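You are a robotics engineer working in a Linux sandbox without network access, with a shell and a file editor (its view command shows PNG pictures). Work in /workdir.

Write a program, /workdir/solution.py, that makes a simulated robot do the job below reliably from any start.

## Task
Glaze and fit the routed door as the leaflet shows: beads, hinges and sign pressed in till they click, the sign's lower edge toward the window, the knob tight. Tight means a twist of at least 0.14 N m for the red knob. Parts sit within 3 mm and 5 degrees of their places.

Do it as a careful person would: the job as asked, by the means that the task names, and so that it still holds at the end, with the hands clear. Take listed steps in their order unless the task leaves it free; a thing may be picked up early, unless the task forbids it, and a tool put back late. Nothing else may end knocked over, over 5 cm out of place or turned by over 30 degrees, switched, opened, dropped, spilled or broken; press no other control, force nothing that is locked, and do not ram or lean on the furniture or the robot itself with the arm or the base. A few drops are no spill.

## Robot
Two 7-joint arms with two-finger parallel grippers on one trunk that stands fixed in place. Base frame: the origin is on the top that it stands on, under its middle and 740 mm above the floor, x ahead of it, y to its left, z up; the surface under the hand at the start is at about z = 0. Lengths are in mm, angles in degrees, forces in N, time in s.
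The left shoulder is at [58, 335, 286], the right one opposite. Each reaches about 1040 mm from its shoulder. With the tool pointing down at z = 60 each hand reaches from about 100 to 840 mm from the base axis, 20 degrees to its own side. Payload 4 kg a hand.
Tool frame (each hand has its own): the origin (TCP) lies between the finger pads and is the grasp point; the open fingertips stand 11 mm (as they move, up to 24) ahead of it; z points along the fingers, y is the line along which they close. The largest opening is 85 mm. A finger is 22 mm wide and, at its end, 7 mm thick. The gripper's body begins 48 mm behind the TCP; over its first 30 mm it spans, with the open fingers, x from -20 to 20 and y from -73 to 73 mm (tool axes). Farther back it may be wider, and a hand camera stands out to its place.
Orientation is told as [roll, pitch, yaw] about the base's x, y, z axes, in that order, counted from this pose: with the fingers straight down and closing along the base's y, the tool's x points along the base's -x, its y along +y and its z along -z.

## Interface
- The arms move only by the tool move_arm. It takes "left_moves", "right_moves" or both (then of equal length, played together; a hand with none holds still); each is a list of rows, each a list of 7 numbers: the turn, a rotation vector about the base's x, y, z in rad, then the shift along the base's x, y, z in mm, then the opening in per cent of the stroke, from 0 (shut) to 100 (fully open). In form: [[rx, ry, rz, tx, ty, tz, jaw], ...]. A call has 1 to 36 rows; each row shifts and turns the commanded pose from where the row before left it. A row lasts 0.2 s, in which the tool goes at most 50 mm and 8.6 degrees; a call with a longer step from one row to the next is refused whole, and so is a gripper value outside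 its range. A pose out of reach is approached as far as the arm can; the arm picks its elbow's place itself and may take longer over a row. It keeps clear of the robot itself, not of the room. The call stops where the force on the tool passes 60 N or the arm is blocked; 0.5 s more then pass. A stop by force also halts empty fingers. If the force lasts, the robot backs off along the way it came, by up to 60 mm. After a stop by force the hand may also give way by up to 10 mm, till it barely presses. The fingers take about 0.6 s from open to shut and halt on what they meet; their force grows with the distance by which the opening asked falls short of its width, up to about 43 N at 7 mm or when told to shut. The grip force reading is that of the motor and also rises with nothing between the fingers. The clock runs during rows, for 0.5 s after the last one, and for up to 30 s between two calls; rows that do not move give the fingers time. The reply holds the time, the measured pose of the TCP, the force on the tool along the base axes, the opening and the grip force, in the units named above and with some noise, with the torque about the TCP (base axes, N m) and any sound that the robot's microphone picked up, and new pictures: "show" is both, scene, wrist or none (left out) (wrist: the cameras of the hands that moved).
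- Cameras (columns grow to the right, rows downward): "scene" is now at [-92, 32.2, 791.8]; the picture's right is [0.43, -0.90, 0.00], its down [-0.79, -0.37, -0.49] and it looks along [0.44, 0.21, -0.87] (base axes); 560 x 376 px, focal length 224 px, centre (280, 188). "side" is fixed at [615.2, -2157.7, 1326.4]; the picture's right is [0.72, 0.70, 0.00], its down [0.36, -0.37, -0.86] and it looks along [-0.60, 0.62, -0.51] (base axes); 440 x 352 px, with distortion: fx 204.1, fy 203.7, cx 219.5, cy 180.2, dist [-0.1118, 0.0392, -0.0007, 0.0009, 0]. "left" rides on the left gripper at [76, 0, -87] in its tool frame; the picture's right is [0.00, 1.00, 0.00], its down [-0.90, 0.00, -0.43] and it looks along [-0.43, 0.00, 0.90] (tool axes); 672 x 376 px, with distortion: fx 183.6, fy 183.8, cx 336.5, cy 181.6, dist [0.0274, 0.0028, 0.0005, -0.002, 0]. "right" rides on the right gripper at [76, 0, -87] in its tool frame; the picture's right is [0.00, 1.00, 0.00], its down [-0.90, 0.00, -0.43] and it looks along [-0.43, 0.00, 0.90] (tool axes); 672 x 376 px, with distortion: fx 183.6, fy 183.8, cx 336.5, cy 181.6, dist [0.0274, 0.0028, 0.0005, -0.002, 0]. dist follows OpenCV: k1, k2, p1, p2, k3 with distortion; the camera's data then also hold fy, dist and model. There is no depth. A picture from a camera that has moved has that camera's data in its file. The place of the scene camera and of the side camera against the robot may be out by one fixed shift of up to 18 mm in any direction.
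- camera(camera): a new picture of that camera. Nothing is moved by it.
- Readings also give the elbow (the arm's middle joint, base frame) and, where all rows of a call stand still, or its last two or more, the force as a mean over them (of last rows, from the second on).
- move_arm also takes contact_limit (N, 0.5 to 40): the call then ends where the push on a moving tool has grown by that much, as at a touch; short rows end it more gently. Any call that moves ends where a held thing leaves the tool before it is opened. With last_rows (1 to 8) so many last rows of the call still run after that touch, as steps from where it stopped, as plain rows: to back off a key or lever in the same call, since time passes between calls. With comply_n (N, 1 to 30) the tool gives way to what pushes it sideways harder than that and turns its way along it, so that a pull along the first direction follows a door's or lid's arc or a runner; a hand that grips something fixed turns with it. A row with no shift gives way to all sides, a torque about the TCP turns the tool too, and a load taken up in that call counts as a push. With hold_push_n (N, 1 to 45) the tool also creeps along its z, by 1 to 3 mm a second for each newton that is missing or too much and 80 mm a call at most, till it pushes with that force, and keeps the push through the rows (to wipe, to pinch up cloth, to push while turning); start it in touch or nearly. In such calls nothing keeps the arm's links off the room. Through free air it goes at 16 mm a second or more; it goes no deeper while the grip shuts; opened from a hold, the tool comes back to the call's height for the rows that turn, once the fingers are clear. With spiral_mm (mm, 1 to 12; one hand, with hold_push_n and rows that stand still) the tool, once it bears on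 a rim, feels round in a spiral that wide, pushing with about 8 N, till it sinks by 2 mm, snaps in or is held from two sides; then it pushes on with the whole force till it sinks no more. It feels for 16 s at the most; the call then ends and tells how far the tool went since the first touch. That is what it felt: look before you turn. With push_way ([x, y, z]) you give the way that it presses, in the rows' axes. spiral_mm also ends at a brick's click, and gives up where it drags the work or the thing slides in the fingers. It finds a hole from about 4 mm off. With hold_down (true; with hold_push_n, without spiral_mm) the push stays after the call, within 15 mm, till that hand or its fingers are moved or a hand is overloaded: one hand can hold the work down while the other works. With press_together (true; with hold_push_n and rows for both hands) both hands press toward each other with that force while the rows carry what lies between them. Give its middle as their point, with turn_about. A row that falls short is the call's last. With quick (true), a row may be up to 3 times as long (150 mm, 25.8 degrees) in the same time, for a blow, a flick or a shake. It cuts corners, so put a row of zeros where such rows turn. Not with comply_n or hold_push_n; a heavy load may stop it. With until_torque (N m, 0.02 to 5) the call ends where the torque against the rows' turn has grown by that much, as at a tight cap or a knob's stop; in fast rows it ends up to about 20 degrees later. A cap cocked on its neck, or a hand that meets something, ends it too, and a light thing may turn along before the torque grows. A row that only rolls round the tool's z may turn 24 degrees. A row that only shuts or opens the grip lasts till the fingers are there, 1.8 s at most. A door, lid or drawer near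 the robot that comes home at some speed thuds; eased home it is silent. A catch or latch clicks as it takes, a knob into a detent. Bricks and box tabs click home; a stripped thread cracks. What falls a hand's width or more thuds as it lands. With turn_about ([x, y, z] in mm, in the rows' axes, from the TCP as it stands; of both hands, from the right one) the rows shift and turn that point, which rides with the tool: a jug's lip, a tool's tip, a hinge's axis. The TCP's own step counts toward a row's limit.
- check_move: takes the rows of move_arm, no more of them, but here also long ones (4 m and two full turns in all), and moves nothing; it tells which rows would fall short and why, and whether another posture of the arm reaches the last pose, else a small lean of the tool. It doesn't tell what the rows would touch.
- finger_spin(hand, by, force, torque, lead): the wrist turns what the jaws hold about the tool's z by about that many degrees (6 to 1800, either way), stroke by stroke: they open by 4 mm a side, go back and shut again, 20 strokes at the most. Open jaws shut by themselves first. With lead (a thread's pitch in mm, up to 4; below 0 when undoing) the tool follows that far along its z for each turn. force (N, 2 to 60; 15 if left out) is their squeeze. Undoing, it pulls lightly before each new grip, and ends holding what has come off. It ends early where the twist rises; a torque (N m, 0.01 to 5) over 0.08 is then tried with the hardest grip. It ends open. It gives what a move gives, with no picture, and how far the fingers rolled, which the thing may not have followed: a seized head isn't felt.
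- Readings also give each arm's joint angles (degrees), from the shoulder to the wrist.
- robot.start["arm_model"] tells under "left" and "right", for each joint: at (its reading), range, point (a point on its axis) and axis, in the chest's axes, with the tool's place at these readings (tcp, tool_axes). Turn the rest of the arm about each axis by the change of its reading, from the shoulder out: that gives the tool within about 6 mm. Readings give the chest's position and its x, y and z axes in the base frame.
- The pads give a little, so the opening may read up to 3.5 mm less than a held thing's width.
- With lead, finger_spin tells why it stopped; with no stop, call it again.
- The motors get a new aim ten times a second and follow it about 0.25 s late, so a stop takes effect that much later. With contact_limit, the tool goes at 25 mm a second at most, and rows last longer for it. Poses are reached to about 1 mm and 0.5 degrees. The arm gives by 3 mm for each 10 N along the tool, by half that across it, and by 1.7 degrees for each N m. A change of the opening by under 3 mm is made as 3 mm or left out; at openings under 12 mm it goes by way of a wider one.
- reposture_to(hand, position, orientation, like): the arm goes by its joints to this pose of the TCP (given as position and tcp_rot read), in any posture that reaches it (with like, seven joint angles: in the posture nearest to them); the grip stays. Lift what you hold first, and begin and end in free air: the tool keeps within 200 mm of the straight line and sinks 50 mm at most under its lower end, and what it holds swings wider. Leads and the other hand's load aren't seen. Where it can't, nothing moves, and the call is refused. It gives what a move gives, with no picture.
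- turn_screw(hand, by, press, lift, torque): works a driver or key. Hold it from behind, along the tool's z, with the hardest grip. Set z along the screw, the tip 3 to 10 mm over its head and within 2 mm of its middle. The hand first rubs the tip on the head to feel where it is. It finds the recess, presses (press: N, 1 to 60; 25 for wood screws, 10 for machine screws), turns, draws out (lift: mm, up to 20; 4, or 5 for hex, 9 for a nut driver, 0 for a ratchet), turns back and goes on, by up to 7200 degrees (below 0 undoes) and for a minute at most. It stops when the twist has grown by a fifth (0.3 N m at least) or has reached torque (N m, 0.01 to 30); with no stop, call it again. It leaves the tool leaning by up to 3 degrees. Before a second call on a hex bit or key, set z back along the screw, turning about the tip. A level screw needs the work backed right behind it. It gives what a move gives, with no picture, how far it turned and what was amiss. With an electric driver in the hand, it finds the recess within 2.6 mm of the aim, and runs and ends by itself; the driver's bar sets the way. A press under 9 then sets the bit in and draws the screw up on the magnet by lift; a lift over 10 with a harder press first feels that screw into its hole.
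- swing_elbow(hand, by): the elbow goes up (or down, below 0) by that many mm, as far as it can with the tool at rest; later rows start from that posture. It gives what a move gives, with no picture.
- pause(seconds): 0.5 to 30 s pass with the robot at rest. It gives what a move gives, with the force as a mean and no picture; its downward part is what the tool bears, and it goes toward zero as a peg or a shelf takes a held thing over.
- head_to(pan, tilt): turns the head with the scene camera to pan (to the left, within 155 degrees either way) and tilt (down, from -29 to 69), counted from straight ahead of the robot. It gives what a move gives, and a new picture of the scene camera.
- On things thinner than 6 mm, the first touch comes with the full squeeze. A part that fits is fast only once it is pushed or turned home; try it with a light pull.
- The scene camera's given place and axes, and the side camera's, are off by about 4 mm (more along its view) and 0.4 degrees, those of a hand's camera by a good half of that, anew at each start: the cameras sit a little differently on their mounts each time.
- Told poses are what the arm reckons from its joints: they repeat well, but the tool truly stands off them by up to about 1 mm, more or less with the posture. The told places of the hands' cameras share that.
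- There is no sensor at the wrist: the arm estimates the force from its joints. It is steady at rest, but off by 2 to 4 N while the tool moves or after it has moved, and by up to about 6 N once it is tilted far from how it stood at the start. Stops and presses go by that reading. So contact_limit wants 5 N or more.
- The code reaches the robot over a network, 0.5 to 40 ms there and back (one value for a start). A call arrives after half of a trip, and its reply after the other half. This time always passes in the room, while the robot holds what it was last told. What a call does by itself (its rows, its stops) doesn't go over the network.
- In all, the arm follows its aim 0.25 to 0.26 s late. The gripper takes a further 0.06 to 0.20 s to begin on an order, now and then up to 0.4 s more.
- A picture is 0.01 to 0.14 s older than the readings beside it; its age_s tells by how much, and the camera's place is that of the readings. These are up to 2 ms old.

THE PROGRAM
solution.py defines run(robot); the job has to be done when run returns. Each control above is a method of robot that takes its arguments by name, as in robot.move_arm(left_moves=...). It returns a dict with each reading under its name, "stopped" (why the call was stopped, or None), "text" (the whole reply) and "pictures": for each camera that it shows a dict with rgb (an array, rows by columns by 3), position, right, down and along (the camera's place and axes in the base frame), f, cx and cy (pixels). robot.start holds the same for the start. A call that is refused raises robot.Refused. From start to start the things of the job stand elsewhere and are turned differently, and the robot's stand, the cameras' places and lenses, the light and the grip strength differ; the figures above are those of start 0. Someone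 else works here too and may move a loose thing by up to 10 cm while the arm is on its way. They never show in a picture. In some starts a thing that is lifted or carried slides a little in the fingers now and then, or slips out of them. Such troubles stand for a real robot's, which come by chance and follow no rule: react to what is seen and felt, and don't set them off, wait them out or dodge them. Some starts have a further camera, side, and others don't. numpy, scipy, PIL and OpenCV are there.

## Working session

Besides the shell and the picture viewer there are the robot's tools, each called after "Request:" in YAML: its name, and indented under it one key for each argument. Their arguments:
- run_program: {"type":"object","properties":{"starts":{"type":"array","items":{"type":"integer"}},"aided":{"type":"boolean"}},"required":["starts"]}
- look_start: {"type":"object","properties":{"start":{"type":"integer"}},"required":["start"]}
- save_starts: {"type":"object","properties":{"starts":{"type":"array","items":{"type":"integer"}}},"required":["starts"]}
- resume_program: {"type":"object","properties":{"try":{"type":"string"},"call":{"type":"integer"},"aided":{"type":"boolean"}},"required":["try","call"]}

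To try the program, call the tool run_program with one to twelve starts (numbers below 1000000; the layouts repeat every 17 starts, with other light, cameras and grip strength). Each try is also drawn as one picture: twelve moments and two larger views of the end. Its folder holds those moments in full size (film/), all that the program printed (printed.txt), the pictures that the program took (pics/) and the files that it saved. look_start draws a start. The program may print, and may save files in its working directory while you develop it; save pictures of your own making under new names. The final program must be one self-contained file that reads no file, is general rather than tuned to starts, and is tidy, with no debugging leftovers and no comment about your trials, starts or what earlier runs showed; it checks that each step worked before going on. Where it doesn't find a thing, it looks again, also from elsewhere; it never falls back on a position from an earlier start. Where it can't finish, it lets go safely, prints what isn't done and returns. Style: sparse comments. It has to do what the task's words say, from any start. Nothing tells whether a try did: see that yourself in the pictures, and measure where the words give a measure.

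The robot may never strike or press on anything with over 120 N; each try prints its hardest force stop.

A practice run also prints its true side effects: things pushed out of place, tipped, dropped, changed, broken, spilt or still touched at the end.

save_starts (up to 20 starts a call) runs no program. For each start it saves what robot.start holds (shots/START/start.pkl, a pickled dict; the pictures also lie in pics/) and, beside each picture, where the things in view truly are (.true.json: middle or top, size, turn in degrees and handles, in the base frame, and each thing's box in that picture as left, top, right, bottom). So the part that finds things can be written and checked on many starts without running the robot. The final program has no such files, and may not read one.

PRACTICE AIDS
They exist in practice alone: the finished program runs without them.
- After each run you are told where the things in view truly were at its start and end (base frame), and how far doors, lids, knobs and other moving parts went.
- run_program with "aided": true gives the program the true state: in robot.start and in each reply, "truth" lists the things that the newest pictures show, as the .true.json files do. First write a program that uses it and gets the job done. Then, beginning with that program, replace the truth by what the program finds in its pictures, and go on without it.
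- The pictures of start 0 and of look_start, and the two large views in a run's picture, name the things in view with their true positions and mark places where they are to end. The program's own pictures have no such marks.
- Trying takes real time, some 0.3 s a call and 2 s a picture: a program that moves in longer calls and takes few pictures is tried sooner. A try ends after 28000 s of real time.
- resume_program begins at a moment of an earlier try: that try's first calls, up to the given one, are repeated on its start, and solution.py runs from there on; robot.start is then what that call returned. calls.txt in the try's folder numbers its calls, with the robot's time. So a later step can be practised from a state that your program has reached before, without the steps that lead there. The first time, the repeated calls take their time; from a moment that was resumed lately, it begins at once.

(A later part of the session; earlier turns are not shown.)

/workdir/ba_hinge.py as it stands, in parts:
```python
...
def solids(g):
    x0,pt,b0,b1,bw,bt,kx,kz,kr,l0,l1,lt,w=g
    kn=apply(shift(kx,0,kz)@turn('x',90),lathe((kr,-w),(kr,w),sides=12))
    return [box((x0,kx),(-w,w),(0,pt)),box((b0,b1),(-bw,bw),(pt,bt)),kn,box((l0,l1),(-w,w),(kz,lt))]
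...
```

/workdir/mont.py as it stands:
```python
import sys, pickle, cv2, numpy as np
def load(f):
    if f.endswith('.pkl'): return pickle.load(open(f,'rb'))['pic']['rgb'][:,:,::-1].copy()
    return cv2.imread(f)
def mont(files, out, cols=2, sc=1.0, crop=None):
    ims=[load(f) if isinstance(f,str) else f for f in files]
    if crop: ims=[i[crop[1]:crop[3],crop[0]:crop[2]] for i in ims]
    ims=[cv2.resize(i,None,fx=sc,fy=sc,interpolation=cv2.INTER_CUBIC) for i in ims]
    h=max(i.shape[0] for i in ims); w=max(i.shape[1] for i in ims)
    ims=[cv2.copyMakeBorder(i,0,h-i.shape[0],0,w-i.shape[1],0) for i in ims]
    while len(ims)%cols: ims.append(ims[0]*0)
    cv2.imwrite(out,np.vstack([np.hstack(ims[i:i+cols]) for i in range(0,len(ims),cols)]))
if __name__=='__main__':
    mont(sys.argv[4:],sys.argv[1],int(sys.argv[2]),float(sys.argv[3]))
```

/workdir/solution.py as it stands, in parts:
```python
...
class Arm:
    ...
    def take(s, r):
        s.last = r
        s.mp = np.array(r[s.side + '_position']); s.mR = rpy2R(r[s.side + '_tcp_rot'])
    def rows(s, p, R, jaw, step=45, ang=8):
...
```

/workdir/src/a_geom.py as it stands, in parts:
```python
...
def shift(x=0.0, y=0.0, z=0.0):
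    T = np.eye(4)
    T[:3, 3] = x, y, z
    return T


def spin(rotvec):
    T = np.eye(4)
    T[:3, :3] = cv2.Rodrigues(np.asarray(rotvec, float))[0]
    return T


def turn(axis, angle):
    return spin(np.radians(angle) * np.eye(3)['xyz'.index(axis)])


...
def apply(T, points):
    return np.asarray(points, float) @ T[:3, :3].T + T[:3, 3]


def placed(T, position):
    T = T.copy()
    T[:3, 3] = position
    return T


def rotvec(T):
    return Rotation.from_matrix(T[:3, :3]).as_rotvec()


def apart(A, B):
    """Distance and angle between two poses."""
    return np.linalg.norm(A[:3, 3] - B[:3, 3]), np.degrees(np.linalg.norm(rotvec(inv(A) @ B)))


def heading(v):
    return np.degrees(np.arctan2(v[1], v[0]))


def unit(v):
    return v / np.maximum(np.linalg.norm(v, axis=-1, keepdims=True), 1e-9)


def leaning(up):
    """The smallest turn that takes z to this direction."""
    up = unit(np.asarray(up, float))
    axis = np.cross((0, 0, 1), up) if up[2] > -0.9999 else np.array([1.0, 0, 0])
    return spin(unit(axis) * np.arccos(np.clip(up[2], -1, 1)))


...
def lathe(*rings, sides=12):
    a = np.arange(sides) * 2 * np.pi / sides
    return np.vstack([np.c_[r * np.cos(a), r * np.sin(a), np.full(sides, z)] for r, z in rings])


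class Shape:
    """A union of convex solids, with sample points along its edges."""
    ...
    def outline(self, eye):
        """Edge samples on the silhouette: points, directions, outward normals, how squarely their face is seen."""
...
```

View /workdir/v/a.png

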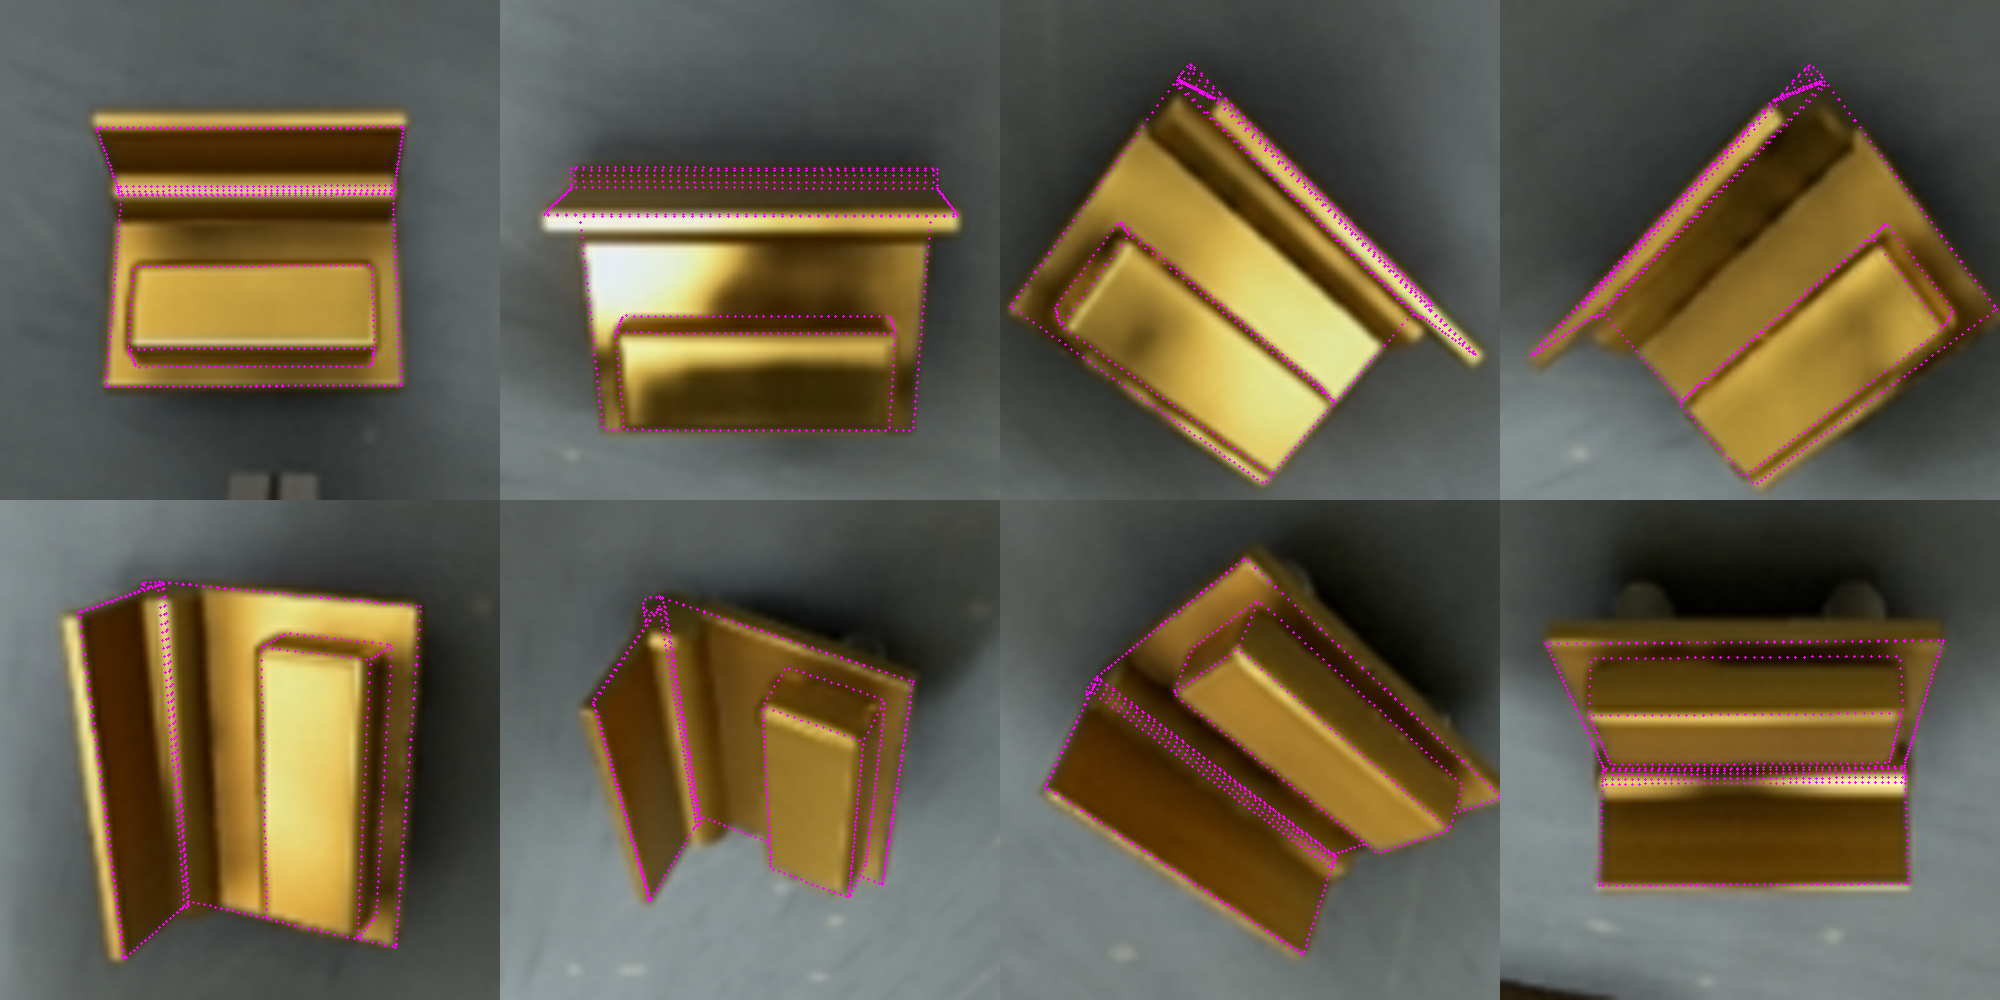

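```bash
cd /workdir; cat > src/b_models.py <<'EOF'
# ---------------------------------------------------------------- the robot's hand

DOWN = np.diag([-1.0, 1.0, -1.0, 1.0])
WRIST = 310.0
STROKE = 85.0


def tip_reach(opening):
    return np.interp(opening, (0, 20, 38, 59, 72, 85), (24.2, 24.2, 22.8, 19.3, 15.8, 11.0))


@functools.lru_cache(None)
def gripper(opening):
    """Fingertips, fingers, links, palm, wrist and what stands out from it, in the tool frame."""
    tip, y = tip_reach(opening), opening / 2
    finger = [box((-11, 11), (y, y + 7), (tip - 7, tip)),
              box((-11, 11), (y, y + 13), (tip - 43, tip - 7)),
              np.vstack([box((-14, 14), (y, y + 33), (tip - 44,)), box((-19, 19), (5, 65 + y / 5), (-78, -98))])]
    return Shape([s * (1, side, 1) for s in finger for side in (1, -1)] + [
        box((-20, 20), (-42, 42), (-100, -48)),
        lathe((42, -100), (48, -WRIST - 45), sides=6),
        box((40, 100), (-15, 15), (-125, -82)),
        box((-56, -30), (-16, 16), (-125, -80)),
        box((40, 86), (-46, 46), (-182, -155))], step=30)


@functools.lru_cache(None)
def fingers(opening):
    return Shape(gripper(opening).solids[:7], step=100)


# ---------------------------------------------------------------- the door and its parts
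# Door frame: origin on the bench under its middle, x toward the hinges, y toward the sign.

FACE = 24.0
REBATE = (58.0, 95.0)
REBATE_FLOOR = 12.0
POCKET = (50.8, 13.8)
POCKET_Y = 123.0
POCKET_FLOOR = 20.0
HOLE_X = 79.0
HOLE_YS = (-99.0, -71.0, 71.0, 99.0)
STUD_X = -79.0
STUD_TOP = 36.0
GLASS = 3.0

DOOR = Shape([box((-100, 100), (-150, 150), (0, FACE))], step=50)
DOOR_IN_JIG = Shape([box((-114, 114), (-164, 164), (0, FACE))], step=50)
LEAFLET = Shape([np.vstack([box((0, 193), (-210, 210), (0,)), box((134,), (-210, 210), (265,))])], step=15)


EOF
cat > src/c_vision.py <<'EOF'
# ---------------------------------------------------------------- seeing

def filled(mask):
    out = np.zeros(mask.shape, np.uint8)
    cv2.drawContours(out, cv2.findContours(mask.astype(np.uint8), cv2.RETR_EXTERNAL, cv2.CHAIN_APPROX_SIMPLE)[0],
                     -1, 1, -1)
    return out


def grown(mask, pixels):
    return cv2.dilate(mask.astype(np.uint8), np.ones((2 * pixels + 1,) * 2, np.uint8)) > 0


def colour_masks(rgb):
    h, s, v = cv2.split(cv2.cvtColor(cv2.GaussianBlur(rgb.astype(np.float32) / 255, (0, 0), 0.6), cv2.COLOR_RGB2HSV))
    h = np.where(h > 300, h - 360, h)
    lit = v > 0.07
    masks = dict(
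        green=filled((h > 112) & (h < 165) & (s > 0.27) & lit),
        red=filled((h > -15) & (h < 9.5) & (s > 0.33) & lit),
        brown=(h >= 8) & (h < 24) & (s > 0.4) & lit,
        brass=(h < 52) & (((h > 34.5) & (s > 0.54)) | ((h > 26) & (s > 0.8))) & lit,
        pale=(h > 38) & (h < 75) & (s > 0.2) & (s < 0.55) & (v > 0.55),
        white=filled((s < 0.2) & (v > 0.62) & (rgb[..., 0] > 0.97 * rgb[..., 2])),
        wall=(h > 30) & (h < 75) & (s > 0.25) & (v < 0.62),
        thing=(s > 0.3) & (v > 0.13))
    return {name: m.astype(np.uint8) for name, m in masks.items()}


def sample(image, uv, how=cv2.INTER_LINEAR):
    """Image values at an array of pixel positions; zero outside."""
    flat = np.clip(uv, -9, 9999).astype(np.float32).reshape(-1, 2)
    n = len(flat)
    flat = np.vstack([flat, np.zeros((-n % 256 + 256, 2), np.float32)]).reshape(-1, 256, 2)
    values = cv2.remap(image, flat, None, how)
    return values.reshape(-1, *image.shape[2:])[:n].reshape(*uv.shape[:-1], *image.shape[2:])


class View:
    """An undistorted picture of a hand's camera."""

    def __init__(self, hand, picture, tool, opening):
        self.hand, self.tool = hand, tool
        self.focal = np.array([picture['f'], picture.get('fy', picture['f'])])
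        self.centre = np.array([picture['cx'], picture['cy']])
        K = np.vstack([np.c_[np.diag(self.focal), self.centre], (0, 0, 1)])
        size = picture['rgb'].shape[1::-1]
        mx, my = cv2.initUndistortRectifyMap(K, np.array(picture.get('dist', np.zeros(5)), float), None, K, size,
                                             cv2.CV_32FC1)
        self.rgb = cv2.remap(picture['rgb'], mx, my, cv2.INTER_CUBIC)
        self.masks = colour_masks(self.rgb)
        self.told = shift(*picture['position'])
        axes = np.array([picture['right'], picture['down'], picture['along']]).T
        self.told[:3, :3] = Rotation.from_matrix(axes).as_matrix()
        self.seen = (mx > 2) & (mx < size[0] - 3) & (my > 2) & (my < size[1] - 3)
        self.hide(fingers(round(opening)), tool, 3)

    @property
    def pose(self):
        return self.told @ self.hand.mount

    def pixels(self, points):
        c = apply(inv(self.pose), points)
        return np.where(c[..., 2:] > 5, c[..., :2] / np.maximum(c[..., 2:], 5) * self.focal + self.centre, -99)

    def drawn(self, shape, T):
        mask = np.zeros(self.seen.shape, np.uint8)
        T = inv(self.pose) @ T
        for corners in shape.solids:
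            c = apply(T, corners)
            front, back = c[c[:, 2] >= 5][:, None], c[c[:, 2] < 5][None]
            if len(front):
                cut = front + (back - front) * (front[..., 2:] - 5) / (front[..., 2:] - back[..., 2:])
                c = np.concatenate([front, cut], axis=1).reshape(-1, 3)
                uv = (c[:, :2] / c[:, 2:] * self.focal + self.centre) * 16
                cv2.fillConvexPoly(mask, cv2.convexHull(uv.round().astype(np.int32)), 1, cv2.LINE_8, 4)
        return mask > 0

    def hide(self, shape, T, pixels):
        self.seen &= ~grown(self.drawn(shape, T), pixels)

    def sees(self, uv):
        return sample(self.seen.view(np.uint8), uv, cv2.INTER_NEAREST) > 0

    def shows(self, colour, uv):
        return sample(self.masks[colour], uv, cv2.INTER_NEAREST) > 0

    def profiles(self, points, dirs, outward, reach):
        """Lines of pixels across model edges, from inside to outside, for those that are in sight."""
        uv = self.pixels(points)
        along = unit(self.pixels(points + 0.2 * dirs) - uv)
        across = along[:, ::-1] * (1, -1)
        across *= np.sign(((self.pixels(points + 0.2 * outward) - uv) * across).sum(1))[:, None]
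        steps = np.arange(-reach - 3, reach + 3.01, 0.25)
        lines = uv[:, None] + across[:, None] * steps[:, None]
        k = np.flatnonzero(self.sees(lines).all(1))
        strips = lines[k] + along[k, None] * np.array([-1, 0, 1])[:, None, None, None]
        return k, uv[k], across[k], steps, strips


def peak(strength, allowed):
    """Per row, the sub-sample index of the highest allowed local maximum, and its height."""
    a, b, c = strength[:, :-2], strength[:, 1:-1], strength[:, 2:]
    height = np.where((b >= a) & (b > c) & allowed[..., 1:-1], b, 0)
    i, j = np.arange(len(b)), height.argmax(1)
    return j + 1 + 0.5 * (a - c)[i, j] / np.minimum((a - 2 * b + c)[i, j], -1e-6), height[i, j]


def outline_edges(view, shape, colour, T, reach):
    """Where the silhouette of a shape of this colour lies in the picture."""
    points, dirs, outward, square = shape.outline(apply(inv(T), view.pose[:3, 3]))
    R = T[:3, :3].T
    k, uv, across, steps, strips = view.profiles(apply(T, points), dirs @ R, outward @ R, reach)
    inside = np.cumsum(view.shows(colour, strips).mean(0), axis=1)
    step = (2 * inside[:, 12:-12] - inside[:, :-24] - inside[:, 24:]) / 12
    best = (step - 0.15 * np.abs(steps[12:-12]) / reach).argmax(1)
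    rough = steps[12:-12][best]
    rgb = sample(view.rgb.astype(np.float32), strips, cv2.INTER_CUBIC).mean(0)
    index, height = peak(np.linalg.norm(rgb[:, 4:] - rgb[:, :-4], axis=2), np.abs(steps[2:-2] - rough[:, None]) < 1.3)
    sharp = height > 6
    offset = np.where(sharp, steps[2] + 0.25 * index, rough)
    weight = np.where(sharp, 1, 0.3) * np.clip(square[k] / 0.25, 0.2, 1)
    good = step[np.arange(len(k)), best] > 0.5
    return points[k][good], (uv + across * offset[:, None])[good], across[good], weight[good]


def door_rim():
    rows = []
    for (hx, hy), y, side in (((100, 150), 0, 1), (REBATE, 0, -1), (POCKET, POCKET_Y, -1)):
        for s in (-1, 1):
            rows += [((s * hx, y + t, FACE), (0, 1, 0), (s * side, 0, 0)) for t in np.arange(4 - hy, hy - 3, 5)]
            rows += [((t, y + s * hy, FACE), (1, 0, 0), (0, s * side, 0)) for t in np.arange(4 - hx, hx - 3, 5)]
    return np.array(rows, float).transpose(1, 0, 2)


DOOR_RIM = door_rim()


def door_edges(view, T, reach):
    """Where the door's light face ends in the picture."""
    points, dirs, outward = DOOR_RIM
    R = T[:3, :3].T
    k, uv, across, steps, strips = view.profiles(apply(T, points), dirs @ R, outward @ R, reach)
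    light = sample(view.rgb[..., :2].mean(2, dtype=np.float32), strips, cv2.INTER_CUBIC).mean(0)
    index, height = peak(light[:, :-4] - light[:, 4:], np.abs(steps[2:-2]) <= reach)
    good = (height > 10) & (light[:, :8].mean(1) > 100)
    offset = steps[2] + 0.25 * index
    return points[k][good], (uv + across * offset[:, None])[good], across[good], np.clip(height[good] / 30, 0, 1)


def pixel_slopes(view, T, points, uv, across):
    """Edge errors in pixels, and their slopes for small motions of the model and of the camera."""
    M = inv(view.pose) @ T
    c = apply(M, points)
    flat = c[:, :2] / c[:, 2:]
    error = ((flat * view.focal + view.centre - uv) * across).sum(1)
    g = across * view.focal
    g = np.c_[g, -(g * flat).sum(1)] / c[:, 2:]
    own = g @ M[:3, :3]
    return error, np.c_[own, np.cross(points, own)], -np.c_[g, np.cross(c, g)]


def nudged(T, step):
    return T @ shift(*step[:3]) @ spin(step[3:])


def offset_of(T):
    return np.r_[T[:3, 3], rotvec(T)]


def firmness(mm, degrees, frame=np.eye(4)):
    """Weights that tie a pose to a guess, given its spread along and about the axes of a frame."""
    R = frame[:3, :3].T
    return np.diag(1 / np.r_[mm * np.ones(3), np.radians(degrees) * np.ones(3)]) @ np.kron(np.eye(2), R)


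def fitted(edges, T, views, tie, reaches, calibrate=None):
    """Move a pose (and a hand's camera mount) until its edges lie on those in the views; also tells the misfit."""
    guess, errors = T, np.zeros(0)
    mount_tie = firmness(3.0, 0.3) if calibrate else firmness(1e-4, 1e-5)
    for reach in reaches:
        found = [edges(view, T, reach) for view in views]
        for _ in range(3):
            errors, own, mount = map(np.concatenate, zip(*(pixel_slopes(v, T, *f[:3]) for v, f in zip(views, found))))
            weight = np.concatenate([f[3] for f in found]) / (1 + (errors / (0.3 * reach)) ** 2)
            weight = np.sqrt(weight) / 0.5
            A = np.vstack([np.c_[own, mount] * weight[:, None], np.c_[tie, 0 * tie], np.c_[0 * tie, mount_tie]])
            b = np.r_[errors * weight, tie @ offset_of(inv(guess) @ T),
                      mount_tie @ offset_of(calibrate.mount) if calibrate else np.zeros(6)]
            step = np.linalg.lstsq(A, -b, rcond=None)[0]
            T = nudged(T, step[:6])
            if calibrate:
                calibrate.mount = nudged(calibrate.mount, step[6:])
    return T, (np.median(np.abs(errors)) if len(errors) > 12 else np.inf)


def overlap(shape, colour, T, views, pixels=4):
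    """How well the shape's silhouettes cover that colour around them, from 0 to 1."""
    both = either = 0
    for view in views:
        drawn = view.drawn(shape, T)
        shown = (view.masks[colour] > 0) & grown(drawn, pixels)
        both += np.count_nonzero(drawn & shown & view.seen)
        either += np.count_nonzero((drawn | shown) & view.seen)
    return both / max(either, 30)


class Chart:
    """A level grid on which the views are laid together."""

    def __init__(self, frame, xs, ys, cell):
        self.frame, self.cell = frame, cell
        self.grid = np.stack(np.meshgrid(np.arange(*xs, cell), np.arange(*ys, cell), 0, indexing='ij'), -1)[:, :, 0]

    def evidence(self, views, colour, height):
        """The share of the views that show this colour at each cell, and how many see the cell."""
        points = apply(self.frame, self.grid + (0, 0, height))
        shown = count = 0
        for view in views:
            uv = view.pixels(points)
            seen = view.sees(uv) / np.linalg.norm(points - view.pose[:3, 3], axis=-1) ** 2
            shown, count = shown + seen * view.shows(colour, uv), count + seen
        return (shown / np.maximum(count, 1e-12)).astype(np.float32), count > 0

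    def kernel(self, pattern, yaw):
        n = int(max(np.abs(p[:4]).max() for p in pattern) * 1.42 / self.cell) + 1
        u = np.arange(-n, n + 1) * self.cell
        c, s = np.cos(np.radians(yaw)), np.sin(np.radians(yaw))
        x, y = u[:, None] * c + u * s, u * c - u[:, None] * s
        patches = [((x >= x0) & (x <= x1) & (y >= y0) & (y <= y1), w) for x0, x1, y0, y1, w in pattern]
        return sum(m * w / max(m.sum(), 1) for m, w in patches).astype(np.float32)

    def matches(self, views, colour, heights, pattern, yaws, least, spacing):
        """Scores and poses where a pattern of weighted rectangles fits the colour, best first."""
        options, scores = list(itertools.product(heights, yaws)), []
        for height in heights:
            evidence = self.evidence(views, colour, height)[0]
            scores += [cv2.filter2D(evidence, -1, self.kernel(pattern, yaw), borderType=cv2.BORDER_CONSTANT)
                       for yaw in yaws]
        best, which = np.max(scores, axis=0), np.argmax(scores, axis=0)
        found = []
        while best.max() > least and len(found) < 6:
            at = np.unravel_index(best.argmax(), best.shape)
            height, yaw = options[which[at]]
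            found.append((best[at], self.frame @ shift(*self.grid[at][:2], height) @ turn('z', yaw)))
            best[np.linalg.norm(self.grid - self.grid[at], axis=-1) < spacing] = -1
        return found


EOF
cat > src/d_motion.py <<'EOF'
# ---------------------------------------------------------------- moving

class Trouble(Exception):
    """A step did not go as planned."""


def tool_pose(position, yaw, approach=(0, 0, -1)):
    return shift(*position) @ leaning(-np.asarray(approach, float)) @ turn('z', yaw) @ DOWN


def yaw_of(T):
    return heading((inv(leaning(-T[:3, 2])) @ T @ DOWN)[:2, 0])


def raised(T, height):
    return shift(z=height) @ T


def backed(T, distance):
    return T @ shift(z=-distance)


class Hand:
    def __init__(self, robot, side):
        self.robot, self.side = robot, side
        start = robot.start
        point = np.array(start['arm_model'][side]['point'][:2], float)
        self.shoulder = np.r_[point[0, :2], point[1, 2]] + start['chest position']
        self.mount = np.eye(4)
        self.jaw = 100.0
        self.load = None
        self.sounds = ''
        self.note(start)

    def note(self, reply):
        def reading(name):
            return np.array(reply[f'{self.side}_{name}'], float)
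        self.pose = shift(*reading('position'))
        self.pose[:3, :3] = Rotation.from_euler('xyz', reading('tcp_rot'), degrees=True).as_matrix() @ DOWN[:3, :3]
        self.opening, self.force = float(reading('grip_width')), reading('contact_force')
        self.joints = reading('joint angles')
        self.stopped = reply.get('stopped')
        self.sounds += ' '.join(line for line in reply['text'].splitlines() if 'sound' in line)
        return reply

    def call(self, rows, **options):
        return self.note(self.robot.move_arm(**{f'{self.side}_moves': rows}, **options))

    def rows(self, poses, mm=45.0, degrees=8.0):
        rows = []
        for A, B in zip([self.pose] + poses, poses):
            step = np.r_[rotvec(B @ inv(A)), B[:3, 3] - A[:3, 3]]
            n = int(max(np.linalg.norm(step[3:]) / mm, np.degrees(np.linalg.norm(step[:3])) / degrees)) + 1
            rows += [[*map(float, step / n), self.jaw]] * n
        return rows

    def still(self, count):
        return [[0.0] * 6 + [self.jaw]] * count

    def follow(self, poses, mm=45.0, degrees=8.0, rest=1, **options):
        """Go through the poses; False if the robot stopped on the way."""
        rows = self.rows(poses, mm, degrees) + self.still(rest)
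        for i in range(0, len(rows), 36):
            self.call(rows[i:i + 36], **options)
            if self.stopped:
                return False
        return True

    def settle(self, goal, mm=0.3, degrees=0.15):
        for _ in range(3):
            off, twist = apart(self.pose, goal)
            if off < mm and twist < degrees:
                return
            if not self.follow([goal], rest=2):
                raise Trouble(f'the {self.side} hand was stopped')

    def open_to(self, opening):
        jaw = float(np.clip(100 * opening / STROKE, 0, 100))
        if jaw != self.jaw:
            self.jaw = jaw
            self.call(self.still(4))

    def picture(self):
        reply = self.note(self.robot.camera(camera=self.side))
        return View(self, reply['pictures'][self.side], self.pose, self.opening)

    def arm(self, T):
        """From the shoulder to the wrist."""
        return T[:3, 3] - WRIST * T[:3, 2] - self.shoulder

    def winding(self, T):
        """The wrist's turn against the arm's plane; its stops lie near 0 and 360."""
        return (heading(self.arm(T)) - yaw_of(T)) % 360

    def strain(self, T):
        """Zero for an easy pose, inf for one out of reach."""
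        arm = self.arm(T)
        length, twist = np.linalg.norm(arm), abs(self.winding(T) - 180)
        if not 252 < length < 724 or twist > 168 or np.hypot(*arm[:2]) < 130:
            return np.inf
        return (max(0, 290 - length) / 25) ** 2 + (max(0, length - 670) / 35) ** 2 + (max(0, twist - 125) / 25) ** 2

    def sweep(self, A, B, winding):
        """Poses from A to B that keep clear of the shoulder and of the wrist's stops."""
        n = int(max(np.linalg.norm(B[:3, 3] - A[:3, 3]) / 42, abs(self.winding(B) - winding) / 7,
                    apart(A, B)[1] / 7)) + 1
        near = min(280, np.linalg.norm(self.arm(A)), np.linalg.norm(self.arm(B)))
        poses = []
        for t in np.arange(1, n) / n:
            approach = unit(A[:3, 2] * (1 - t) + B[:3, 2] * t)
            arm = self.arm(A) * (1 - t) + self.arm(B) * t
            arm[:2] *= max(1, np.sqrt(max(near ** 2 - arm[2] ** 2, 130 ** 2)) / max(np.hypot(*arm[:2]), 1))
            yaw = heading(arm) - winding * (1 - t) - self.winding(B) * t
            poses.append(tool_pose(self.shoulder + arm + WRIST * approach, yaw, approach))
        return poses + [B]

    def wound(self):
        """The present winding, which may lie a little past 0 or 360."""
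        by_joint = 180 + self.joints[6] * (1 if self.side == 'left' else -1)
        return by_joint + (self.winding(self.pose) - by_joint + 180) % 360 - 180

    def can_follow(self, poses):
        poses = poses[:-1][::len(poses) // 34 + 1] + poses[-1:]
        try:
            reply = self.robot.check_move(**{f'{self.side}_moves': self.rows(poses, 4000, 360)})
        except self.robot.Refused:
            return False
        self.checked = reply['text']
        return 'every row is in reach' in reply['text']


EOF
cat > dev.py <<'EOF'
import pickle as _pk
_count = [0]
_pic = Hand.picture
def _picture(self):
    reply = self.note(self.robot.camera(camera=self.side))
    _count[0] += 1
    _pk.dump(dict(pic=reply['pictures'][self.side], side=self.side, tool=self.pose, opening=self.opening, truth=reply.get('truth'), mount=self.mount), open(f'v{_count[0]:03d}.pkl', 'wb'))
    v = View(self, reply['pictures'][self.side], self.pose, self.opening); v.no = _count[0]
    return v
Hand.picture = _picture
np.set_printoptions(precision=2, suppress=True, linewidth=170)
EOF
cat > body.py <<'EOF'
def run(robot):
    L, R = Hand(robot, 'left'), Hand(robot, 'right')
    for h in (L, R):
        h.open_to(0)
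        up = placed(h.pose, (*h.pose[:2, 3], 340))
        h.follow([up, placed(up, (300, up[1, 3], 340))], rest=2)
        h.picture()
    for h, pts in ((R, [((230, -100, 330), -90), ((260, -20, 330), -150)]), (L, [((300, 400, 330), -90), ((330, 560, 330), -150), ((150, 620, 330), -30)])):
        for p, yaw in pts:
            path = h.sweep(h.pose, tool_pose(p, yaw), h.wound())
            ok = h.can_follow(path)
            print(h.side, p, yaw, ok, h.checked, h.strain(path[-1]), h.winding(path[-1]))
            if ok:
                h.follow(path, rest=2); print(apart(h.pose, path[-1]), h.joints); h.picture()
    print(R.can_follow([tool_pose((-20, 152, 100), 0)]), R.checked)
    print(R.can_follow([tool_pose((700, 152, 100), -150)]), R.checked)
    print(L.can_follow([tool_pose((260, -20, 330), -100)]), L.checked)
EOF
cat > mk.sh <<'EOF'
#!/bin/bash
# mk.sh [extra files]: build solution.py
cat src/*.py "$@" > solution.py && python3 -m py_compile solution.py
EOF
chmod +x mk.sh; ./mk.sh dev.py body.py
```

```text
(no output)
```

Request:
run_program:
  starts: [1,15]

```text
start 1: the program crashed; ended at 4 s after 3 calls; force stops 0; side effects: none; picture: runs/007_start1/film.png
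truly, at the start (base frame, mm): window pane middle [115.0, 583.0, 22.0], turned 6.0 degrees; long glazing bead middle [246.0, 120.0, 9.0], turned 2.0 degrees; long glazing bead middle [289.0, 61.0, 9.0], turned -2.0 degrees; short glazing bead middle [470.0, 0.0, 6.0], turned -171.0 degrees; short glazing bead middle [245.0, -38.0, 6.0], turned -59.0 degrees; knock-in hinge middle [298.0, 547.0, 13.0], turned -106.0 degrees; knock-in hinge middle [376.0, 580.0, 13.0], turned 125.0 degrees; red knob middle [375.0, -137.0, 16.0], turned 95.0 degrees; leaflet middle [529.0, -580.0, 133.0], turned -90.0 degrees; hinge side middle [260.0, -335.0, 47.0], turned 180.0 degrees; grooved shelf middle [260.0, -298.0, 42.0], turned -90.0 degrees; plain side middle [260.0, -386.0, 41.0], turned 180.0 degrees; grooved shelf middle [260.0, -254.0, 42.0], turned -90.0 degrees; end board middle [260.0, -210.0, 46.0], turned -90.0 degrees; board stand middle [260.0, -276.0, 15.0], turned -90.0 degrees; hinge block middle [290.0, 700.0, 8.0], turned -90.0 degrees
truly, at the end (base frame, mm): window pane middle [115.0, 583.0, 22.0], turned 6.0 degrees; long glazing bead middle [246.0, 120.0, 9.0], turned 2.0 degrees; long glazing bead middle [289.0, 61.0, 9.0], turned -2.0 degrees; short glazing bead middle [470.0, 0.0, 6.0], turned -171.0 degrees; short glazing bead middle [245.0, -38.0, 6.0], turned -59.0 degrees; first aid sign middle [112.0, 52.0, 6.0], turned -109.0 degrees; knock-in hinge middle [298.0, 547.0, 13.0], turned -106.0 degrees; knock-in hinge middle [376.0, 580.0, 13.0], turned 125.0 degrees; red knob middle [375.0, -137.0, 16.0], turned 95.0 degrees; leaflet middle [529.0, -580.0, 133.0], turned -90.0 degrees; hinge side middle [260.0, -335.0, 47.0], turned 180.0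 degrees; grooved shelf middle [260.0, -298.0, 42.0], turned -90.0 degrees; plain side middle [260.0, -386.0, 41.0], turned 180.0 degrees; grooved shelf middle [260.0, -254.0, 42.0], turned -90.0 degrees; end board middle [260.0, -210.0, 46.0], turned -90.0 degrees; board stand middle [260.0, -276.0, 15.0], turned -90.0 degrees
Traceback (most recent call last):
  File "solution.py", line 568, in run
    h.picture()
    ~~~~~~~~~^^
  File "solution.py", line 555, in _picture
    reply = self.note(self.robot.camera(camera=self.side))
  File "solution.py", line 457, in note
    self.pose = shift(*reading('position'))
                       ~~~~~~~^^^^^^^^^^^^
  File "solution.py", line 456, in reading
    return np.array(reply[f'{self.side}_{name}'], float)
                    ~~~~~^^^^^^^^^^^^^^^^^^^^^^^
KeyError: 'left_position'

start 15: the program crashed; ended at 4 s after 3 calls; force stops 0; side effects: none; picture: runs/007_start15/film.png
truly, at the start (base frame, mm): window pane middle [712.0, 298.0, 16.0], turned 33.0 degrees; long glazing bead middle [146.0, 14.0, 9.0], turned -34.0 degrees; long glazing bead middle [165.0, 318.0, 6.0], turned 51.0 degrees; short glazing bead middle [306.0, -206.0, 6.0], turned 68.0 degrees; knock-in hinge middle [482.0, 585.0, 13.0], turned -15.0 degrees; knock-in hinge middle [671.0, 539.0, 13.0], turned 42.0 degrees; red knob middle [243.0, -151.0, 16.0], turned -19.0 degrees; leaflet middle [492.0, 9.0, 133.0], turned -135.0 degrees; routed door frame middle [325.0, 184.0, 21.0], turned -135.0 degrees; pane rest middle [516.0, 368.0, 7.0], turned -45.0 degrees; hinge block middle [643.0, 405.0, 8.0], turned -129.0 degrees
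truly, at the end (base frame, mm): window pane middle [712.0, 298.0, 16.0], turned 33.0 degrees; long glazing bead middle [146.0, 14.0, 9.0], turned -34.0 degrees; long glazing bead middle [165.0, 318.0, 6.0], turned 51.0 degrees; short glazing bead middle [68.0, -134.0, 6.0], turned 55.0 degrees; short glazing bead middle [306.0, -206.0, 6.0], turned 68.0 degrees; knock-in hinge middle [482.0, 585.0, 13.0], turned -15.0 degrees; knock-in hinge middle [671.0, 539.0, 13.0], turned 42.0 degrees; red knob middle [243.0, -151.0, 16.0], turned -19.0 degrees; leaflet middle [492.0, 9.0, 133.0], turned -135.0 degrees; routed door frame middle [325.0, 184.0, 21.0], turned -135.0 degrees; pane rest middle [516.0, 368.0, 7.0], turned -45.0 degrees
Traceback (most recent call last):
  File "solution.py", line 568, in run
    h.picture()
    ~~~~~~~~~^^
  File "solution.py", line 555, in _picture
    reply = self.note(self.robot.camera(camera=self.side))
  File "solution.py", line 457, in note
    self.pose = shift(*reading('position'))
                       ~~~~~~~^^^^^^^^^^^^
  File "solution.py", line 456, in reading
    return np.array(reply[f'{self.side}_{name}'], float)
                    ~~~~~^^^^^^^^^^^^^^^^^^^^^^^
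KeyError: 'left_position'
```

```bash
cd /workdir; sed -i "s/reply = self.note(self.robot.camera(camera=self.side))/reply = self.call(self.still(1), show='wrist')/" dev.py src/d_motion.py; ./mk.sh dev.py body.py
```

```text
(no output)
```

Request:
run_program:
  starts: [1,15]

```text
start 1: the program ran to its end; ended at 33 s after 24 calls; force stops 0; side effects: none; picture: runs/008_start1/film.png
truly, at the start (base frame, mm): window pane middle [115.0, 583.0, 22.0], turned 6.0 degrees; long glazing bead middle [246.0, 120.0, 9.0], turned 2.0 degrees; long glazing bead middle [289.0, 61.0, 9.0], turned -2.0 degrees; short glazing bead middle [470.0, 0.0, 6.0], turned -171.0 degrees; short glazing bead middle [245.0, -38.0, 6.0], turned -59.0 degrees; knock-in hinge middle [298.0, 547.0, 13.0], turned -106.0 degrees; knock-in hinge middle [376.0, 580.0, 13.0], turned 125.0 degrees; red knob middle [375.0, -137.0, 16.0], turned 95.0 degrees; leaflet middle [529.0, -580.0, 133.0], turned -90.0 degrees; hinge side middle [260.0, -335.0, 47.0], turned 180.0 degrees; grooved shelf middle [260.0, -298.0, 42.0], turned -90.0 degrees; plain side middle [260.0, -386.0, 41.0], turned 180.0 degrees; grooved shelf middle [260.0, -254.0, 42.0], turned -90.0 degrees; end board middle [260.0, -210.0, 46.0], turned -90.0 degrees; board stand middle [260.0, -276.0, 15.0], turned -90.0 degrees; hinge block middle [290.0, 700.0, 8.0], turned -90.0 degrees
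truly, at the end (base frame, mm): window pane middle [115.0, 583.0, 22.0], turned 6.0 degrees; long glazing bead middle [246.0, 120.0, 9.0], turned 2.0 degrees; long glazing bead middle [289.0, 61.0, 9.0], turned -2.0 degrees; short glazing bead middle [470.0, 0.0, 6.0], turned -171.0 degrees; short glazing bead middle [245.0, -38.0, 6.0], turned -59.0 degrees; first aid sign middle [112.0, 52.0, 6.0], turned -109.0 degrees; knock-in hinge middle [298.0, 547.0, 13.0], turned -106.0 degrees; knock-in hinge middle [376.0, 580.0, 13.0], turned 125.0 degrees; red knob middle [375.0, -137.0, 16.0], turned 95.0 degrees; end board middle [260.0, -166.0, 46.0], turned -90.0 degrees; pane rest middle [138.0, 574.0, 7.0], turned 0.0 degrees; end board middle [260.0, -210.0, 46.0], turned -90.0 degrees; hinge block middle [290.0, 700.0, 8.0], turned -90.0 degrees; grooved shelf middle [260.0, -254.0, 42.0], turned -90.0 degrees; grooved shelf middle [260.0, -298.0, 42.0], turned -90.0 degrees; board stand middle [260.0, -276.0, 15.0], turned -90.0 degrees
right (230, -100, 330) -90 True every row is in reach 0.0 143.514658897479
(np.float64(0.5477225575051609), np.float64(0.31622772989363335)) [ -95.4    2.3 -145.6  104.2    1.    77.8   39.6]
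right (260, -20, 330) -150 True every row is in reach 0.0 207.158409654854
(np.float64(0.8774964387392271), np.float64(0.24487766449526674)) [ -95.1  -10.9 -141.8   92.2   -6.7   79.4  -16.1]
left (300, 400, 330) -90 True every row is in reach 0.0 106.25379004426429
(np.float64(0.5744562646537752), np.float64(0.29988352056498635)) [ -5.7  -8.3   9.  109.6   1.5  78.6 -75.5]
left (330, 560, 330) -150 True every row is in reach 0.0 190.4156056070345
(np.float64(0.927361849549579), np.float64(0.31622772989363335)) [-17.6   6.5  26.2  95.7  -2.9  78.7  14.2]
left (150, 620, 330) -30 True every row is in reach 0.0 102.74052091153845
(np.float64(1.208304597359478), np.float64(0.24502017006511645)) [-31.4  -2.1  40.6 103.7   1.3  77.9 -78. ]
True every row is in reach
False right hand would fall short: row 1 (row 1: joint 4 at its end (1 is at the shoulder); short by 96.0 mm and 0.0 degrees; no clear posture reaches the last pose from here; it does with the tool turned by [15.0, -26.0, 0.0] degrees about the base axes)
False left hand would fall short: row 1 (row 1: the arm would meet the other arm; short by 100.0 mm and 10.0 degrees; no clear posture reaches the last pose from here; it does with the tool turned by [5.0, 30.0, 0.0] degrees about the base axes)

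start 15: the program ran to its end; ended at 31 s after 24 calls; force stops 0; side effects: none; picture: runs/008_start15/film.png
truly, at the start (base frame, mm): window pane middle [712.0, 298.0, 16.0], turned 33.0 degrees; long glazing bead middle [146.0, 14.0, 9.0], turned -34.0 degrees; long glazing bead middle [165.0, 318.0, 6.0], turned 51.0 degrees; short glazing bead middle [306.0, -206.0, 6.0], turned 68.0 degrees; knock-in hinge middle [482.0, 585.0, 13.0], turned -15.0 degrees; knock-in hinge middle [671.0, 539.0, 13.0], turned 42.0 degrees; red knob middle [243.0, -151.0, 16.0], turned -19.0 degrees; leaflet middle [492.0, 9.0, 133.0], turned -135.0 degrees; routed door frame middle [325.0, 184.0, 21.0], turned -135.0 degrees; pane rest middle [516.0, 368.0, 7.0], turned -45.0 degrees; hinge block middle [643.0, 405.0, 8.0], turned -129.0 degrees
truly, at the end (base frame, mm): window pane middle [712.0, 298.0, 16.0], turned 33.0 degrees; long glazing bead middle [146.0, 14.0, 9.0], turned -34.0 degrees; long glazing bead middle [165.0, 318.0, 6.0], turned 51.0 degrees; short glazing bead middle [306.0, -206.0, 6.0], turned 68.0 degrees; first aid sign middle [-20.0, 152.0, 6.0], turned -15.0 degrees; knock-in hinge middle [482.0, 585.0, 13.0], turned -15.0 degrees; red knob middle [243.0, -151.0, 16.0], turned -19.0 degrees; leaflet middle [492.0, 9.0, 133.0], turned -135.0 degrees; routed door frame middle [325.0, 184.0, 21.0], turned -135.0 degrees; end board middle [-4.0, -160.0, 46.0], turned -135.0 degrees; end board middle [-35.0, -191.0, 46.0], turned -135.0 degrees
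right (230, -100, 330) -90 True every row is in reach 0.0 143.53497029043322
(np.float64(1.0816653826391984), np.float64(0.3315834614261455)) [ 49.6  -2.9  -3.5 105.   -0.2  77.8  37.3]
right (260, -20, 330) -150 True every row is in reach 0.0 207.17609075695805
(np.float64(0.4123105625617702), np.float64(0.3740256085610187)) [ 56.7   8.5  -0.2  92.9  -0.2  78.8 -26.6]
left (300, 400, 330) -90 True every row is in reach 0.0 106.24461252294516
(np.float64(0.5477225575051661), np.float64(0.3605550008177823)) [ 36.3 -13.   42.2 110.5   8.6  79.3 -86.2]
left (330, 560, 330) -150 True every row is in reach 0.0 190.42425621033394
(np.float64(0.9695359714832282), np.float64(0.22360677504512635)) [ 74.1 -17.3  98.8  97.3  17.4  80.2  -7.8]
left (150, 620, 330) -30 True every row is in reach 0.0 102.77097431096512
(np.float64(0.5999999999999659), np.float64(0.28284264067556236)) [ 31.9   6.  114.5 104.3  -5.7  78.4 -66.3]
True every row is in reach
False right hand would fall short: row 1 (row 1: joint 4 at its end (1 is at the shoulder); short by 96.0 mm and 0.0 degrees; no clear posture reaches the last pose from here; it does with the tool turned by [15.0, -26.0, 0.0] degrees about the base axes)
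False left hand would fall short: row 1 (row 1: the arm would meet the other arm; short by 106.0 mm and 12.0 degrees; no clear posture reaches the last pose from here; it does with the tool turned by [5.0, 30.0, 0.0] degrees about the base axes)
```

```bash
cd /workdir; cat > off.py <<'EOF'
import glob, pickle, sys, types, time
exec(''.join(open(f).read() for f in sorted(glob.glob('src/*.py'))))
np.set_printoptions(precision=2, suppress=True, linewidth=170)
class FH:
    def __init__(s, side): s.side=side; s.mount=np.eye(4)
def loadv(d, nos=None, mounts=True):
    H={s:FH(s) for s in ('left','right')}; out=[]
    for f in sorted(glob.glob(d+'/v[0-9]*.pkl')):
        no=int(f[-7:-4])
        if nos is not None and no not in nos: continue
        r=pickle.load(open(f,'rb')); v=View(H[r['side']],r['pic'],r['tool'],r['opening']); v.no=no; v.truth=r['truth']; v.rec=r; out.append(v)
        if mounts: H[r['side']].mount=r['mount']
    return out
def mosaic(views, frame, xs, ys, cell, z=0):
    ch=Chart(frame,xs,ys,cell); P=apply(frame,ch.grid+(0,0,z)); best=np.zeros(P.shape[:2]); im=np.zeros(P.shape,np.uint8)
    for v in views:
        uv=v.pixels(P); w=v.sees(uv)/np.linalg.norm(P-v.pose[:3,3],axis=-1); m=w>best
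        im[m]=sample(v.rgb,uv)[m]; best=np.maximum(best,w)
    return im[::-1,::-1,::-1].copy()
def overlay(v, items, sc=2, crop=None):
    im=v.rgb[...,::-1].copy(); im[~v.seen]=(im[~v.seen]*.6+(40,0,0)).astype(np.uint8)
    im=cv2.resize(im,None,fx=sc,fy=sc,interpolation=cv2.INTER_CUBIC); allp=[]
    for shape,T in items:
        pts=shape.outline(apply(inv(T),v.pose[:3,3]))[0] if isinstance(shape,Shape) else shape
        for p in (v.pixels(apply(T,pts))+.5)*sc-.5:
            cv2.circle(im,tuple(np.clip(p,-99,9999).round().astype(int)),1,(255,0,255),-1); allp.append(p)
    if crop:
        allp=np.array(allp); allp=allp[(allp>0).all(1)&(allp<im.shape[1::-1]).all(1)]
        c=np.clip(((allp.min(0)+allp.max(0))/2).astype(int)-crop*sc//2,0,np.array(im.shape[1::-1])-crop*sc); im=im[c[1]:c[1]+crop*sc,c[0]:c[0]+crop*sc]
    cv2.putText(im,str(getattr(v,'no','')),(3,14),0,.5,(255,255,255)); return im
from mont import mont
EOF
python3 -c "
exec(open('off.py').read())
ims=[]
for d in ('runs/008_start1','runs/008_start15'):
    V=loadv(d); ims.append(mosaic(V,np.eye(4),(-300,1000),(-600,1150),2))
    m=ims[-1]
    for x in range(-200,1000,200): cv2.putText(m,str(x),(0,(1000-x)//2),0,.4,(255,255,255)); cv2.line(m,(0,(1000-x)//2),(2000,(1000-x)//2),(200,200,200))
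    for y in range(-400,1150,200): cv2.putText(m,str(y),((1150-y)//2,12),0,.4,(255,255,255)); cv2.line(m,((1150-y)//2,0),((1150-y)//2,2000),(200,200,200))
mont(ims,'v/a.png',2)
"
```

```text
(no output)
```

View /workdir/v/a.png

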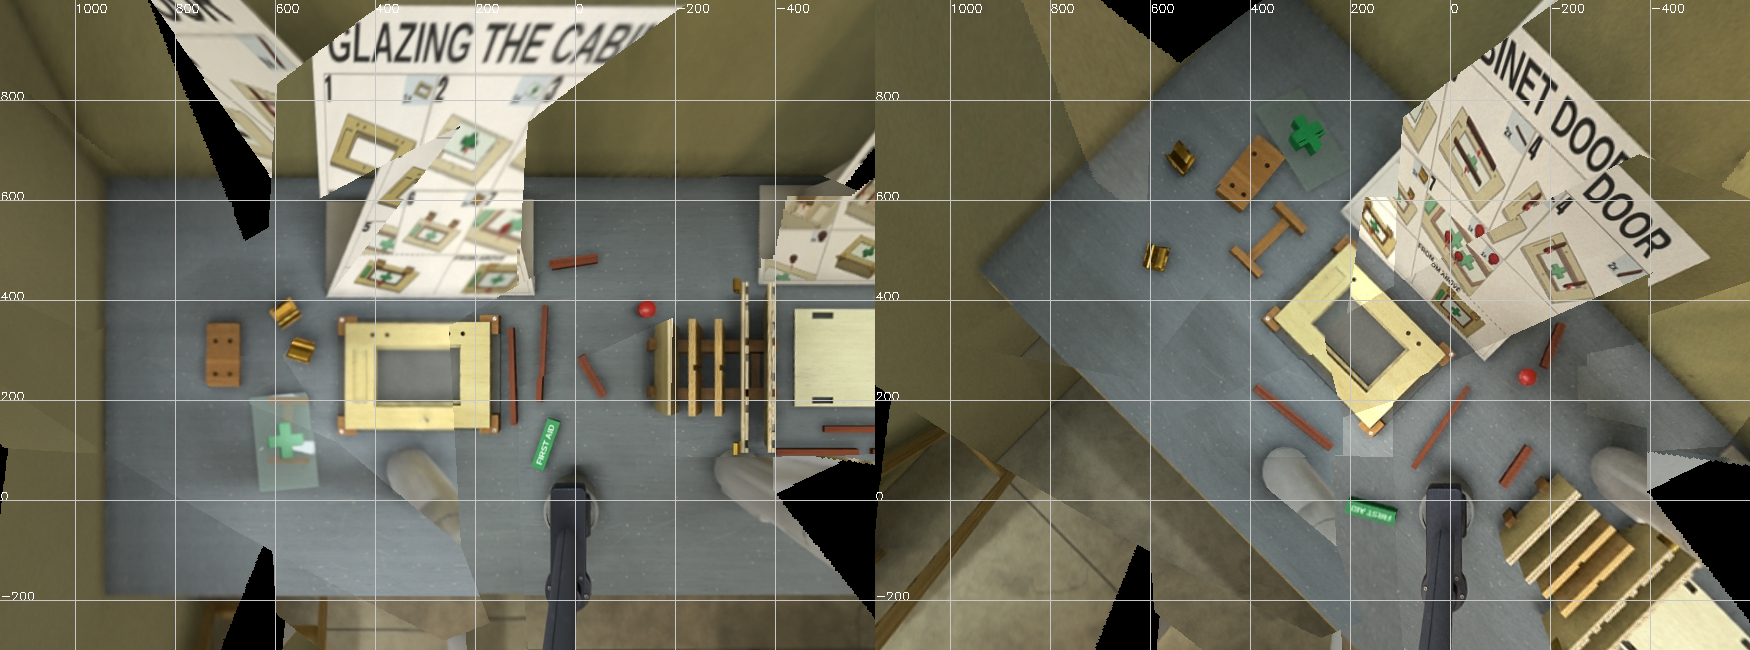

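```bash
cd /workdir; cat > t4.py <<'EOF'
exec(open('off.py').read())
def cam(s,c):
    p=pickle.load(open(f'shots/{s}/start.pkl','rb'))['pictures'][c]; return View.__new__(View),p
ims=[]
boxes=[box((-600,370),(760,840),(330,370)), box((-130,40),(-50,60),(0,100)), box((-190,-90),(-35,35),(0,800)), box((10,110),(280,380),(0,286))]
for s,c in ((0,'scene'),(2,'scene'),(10,'scene'),(6,'scene')):
    _,p=cam(s,c); R=np.array([p['right'],p['down'],p['along']]); sc=4 if s in(10,6) else 2
    im=cv2.resize(p['rgb'][...,::-1],None,fx=sc,fy=sc,interpolation=cv2.INTER_CUBIC).copy()
    for b in boxes:
        q=(Shape([b],12).points-p['position'])@R.T; q=q[q[:,2]>10]
        for u in (q[:,:2]/q[:,2:]*p['f']+(p['cx'],p['cy'])+.5)*sc: cv2.circle(im,tuple(u.astype(int)),1,(255,0,255),-1)
    im={0:im[:752,:900],2:im[:752,100:1000],10:im[300:1052,0:900],6:im[150:902,1300:2200]}[s]
    ims.append(im)
mont(ims,'v/a.png',2,.9)
EOF
python3 t4.py
```

```text
(no output)
```

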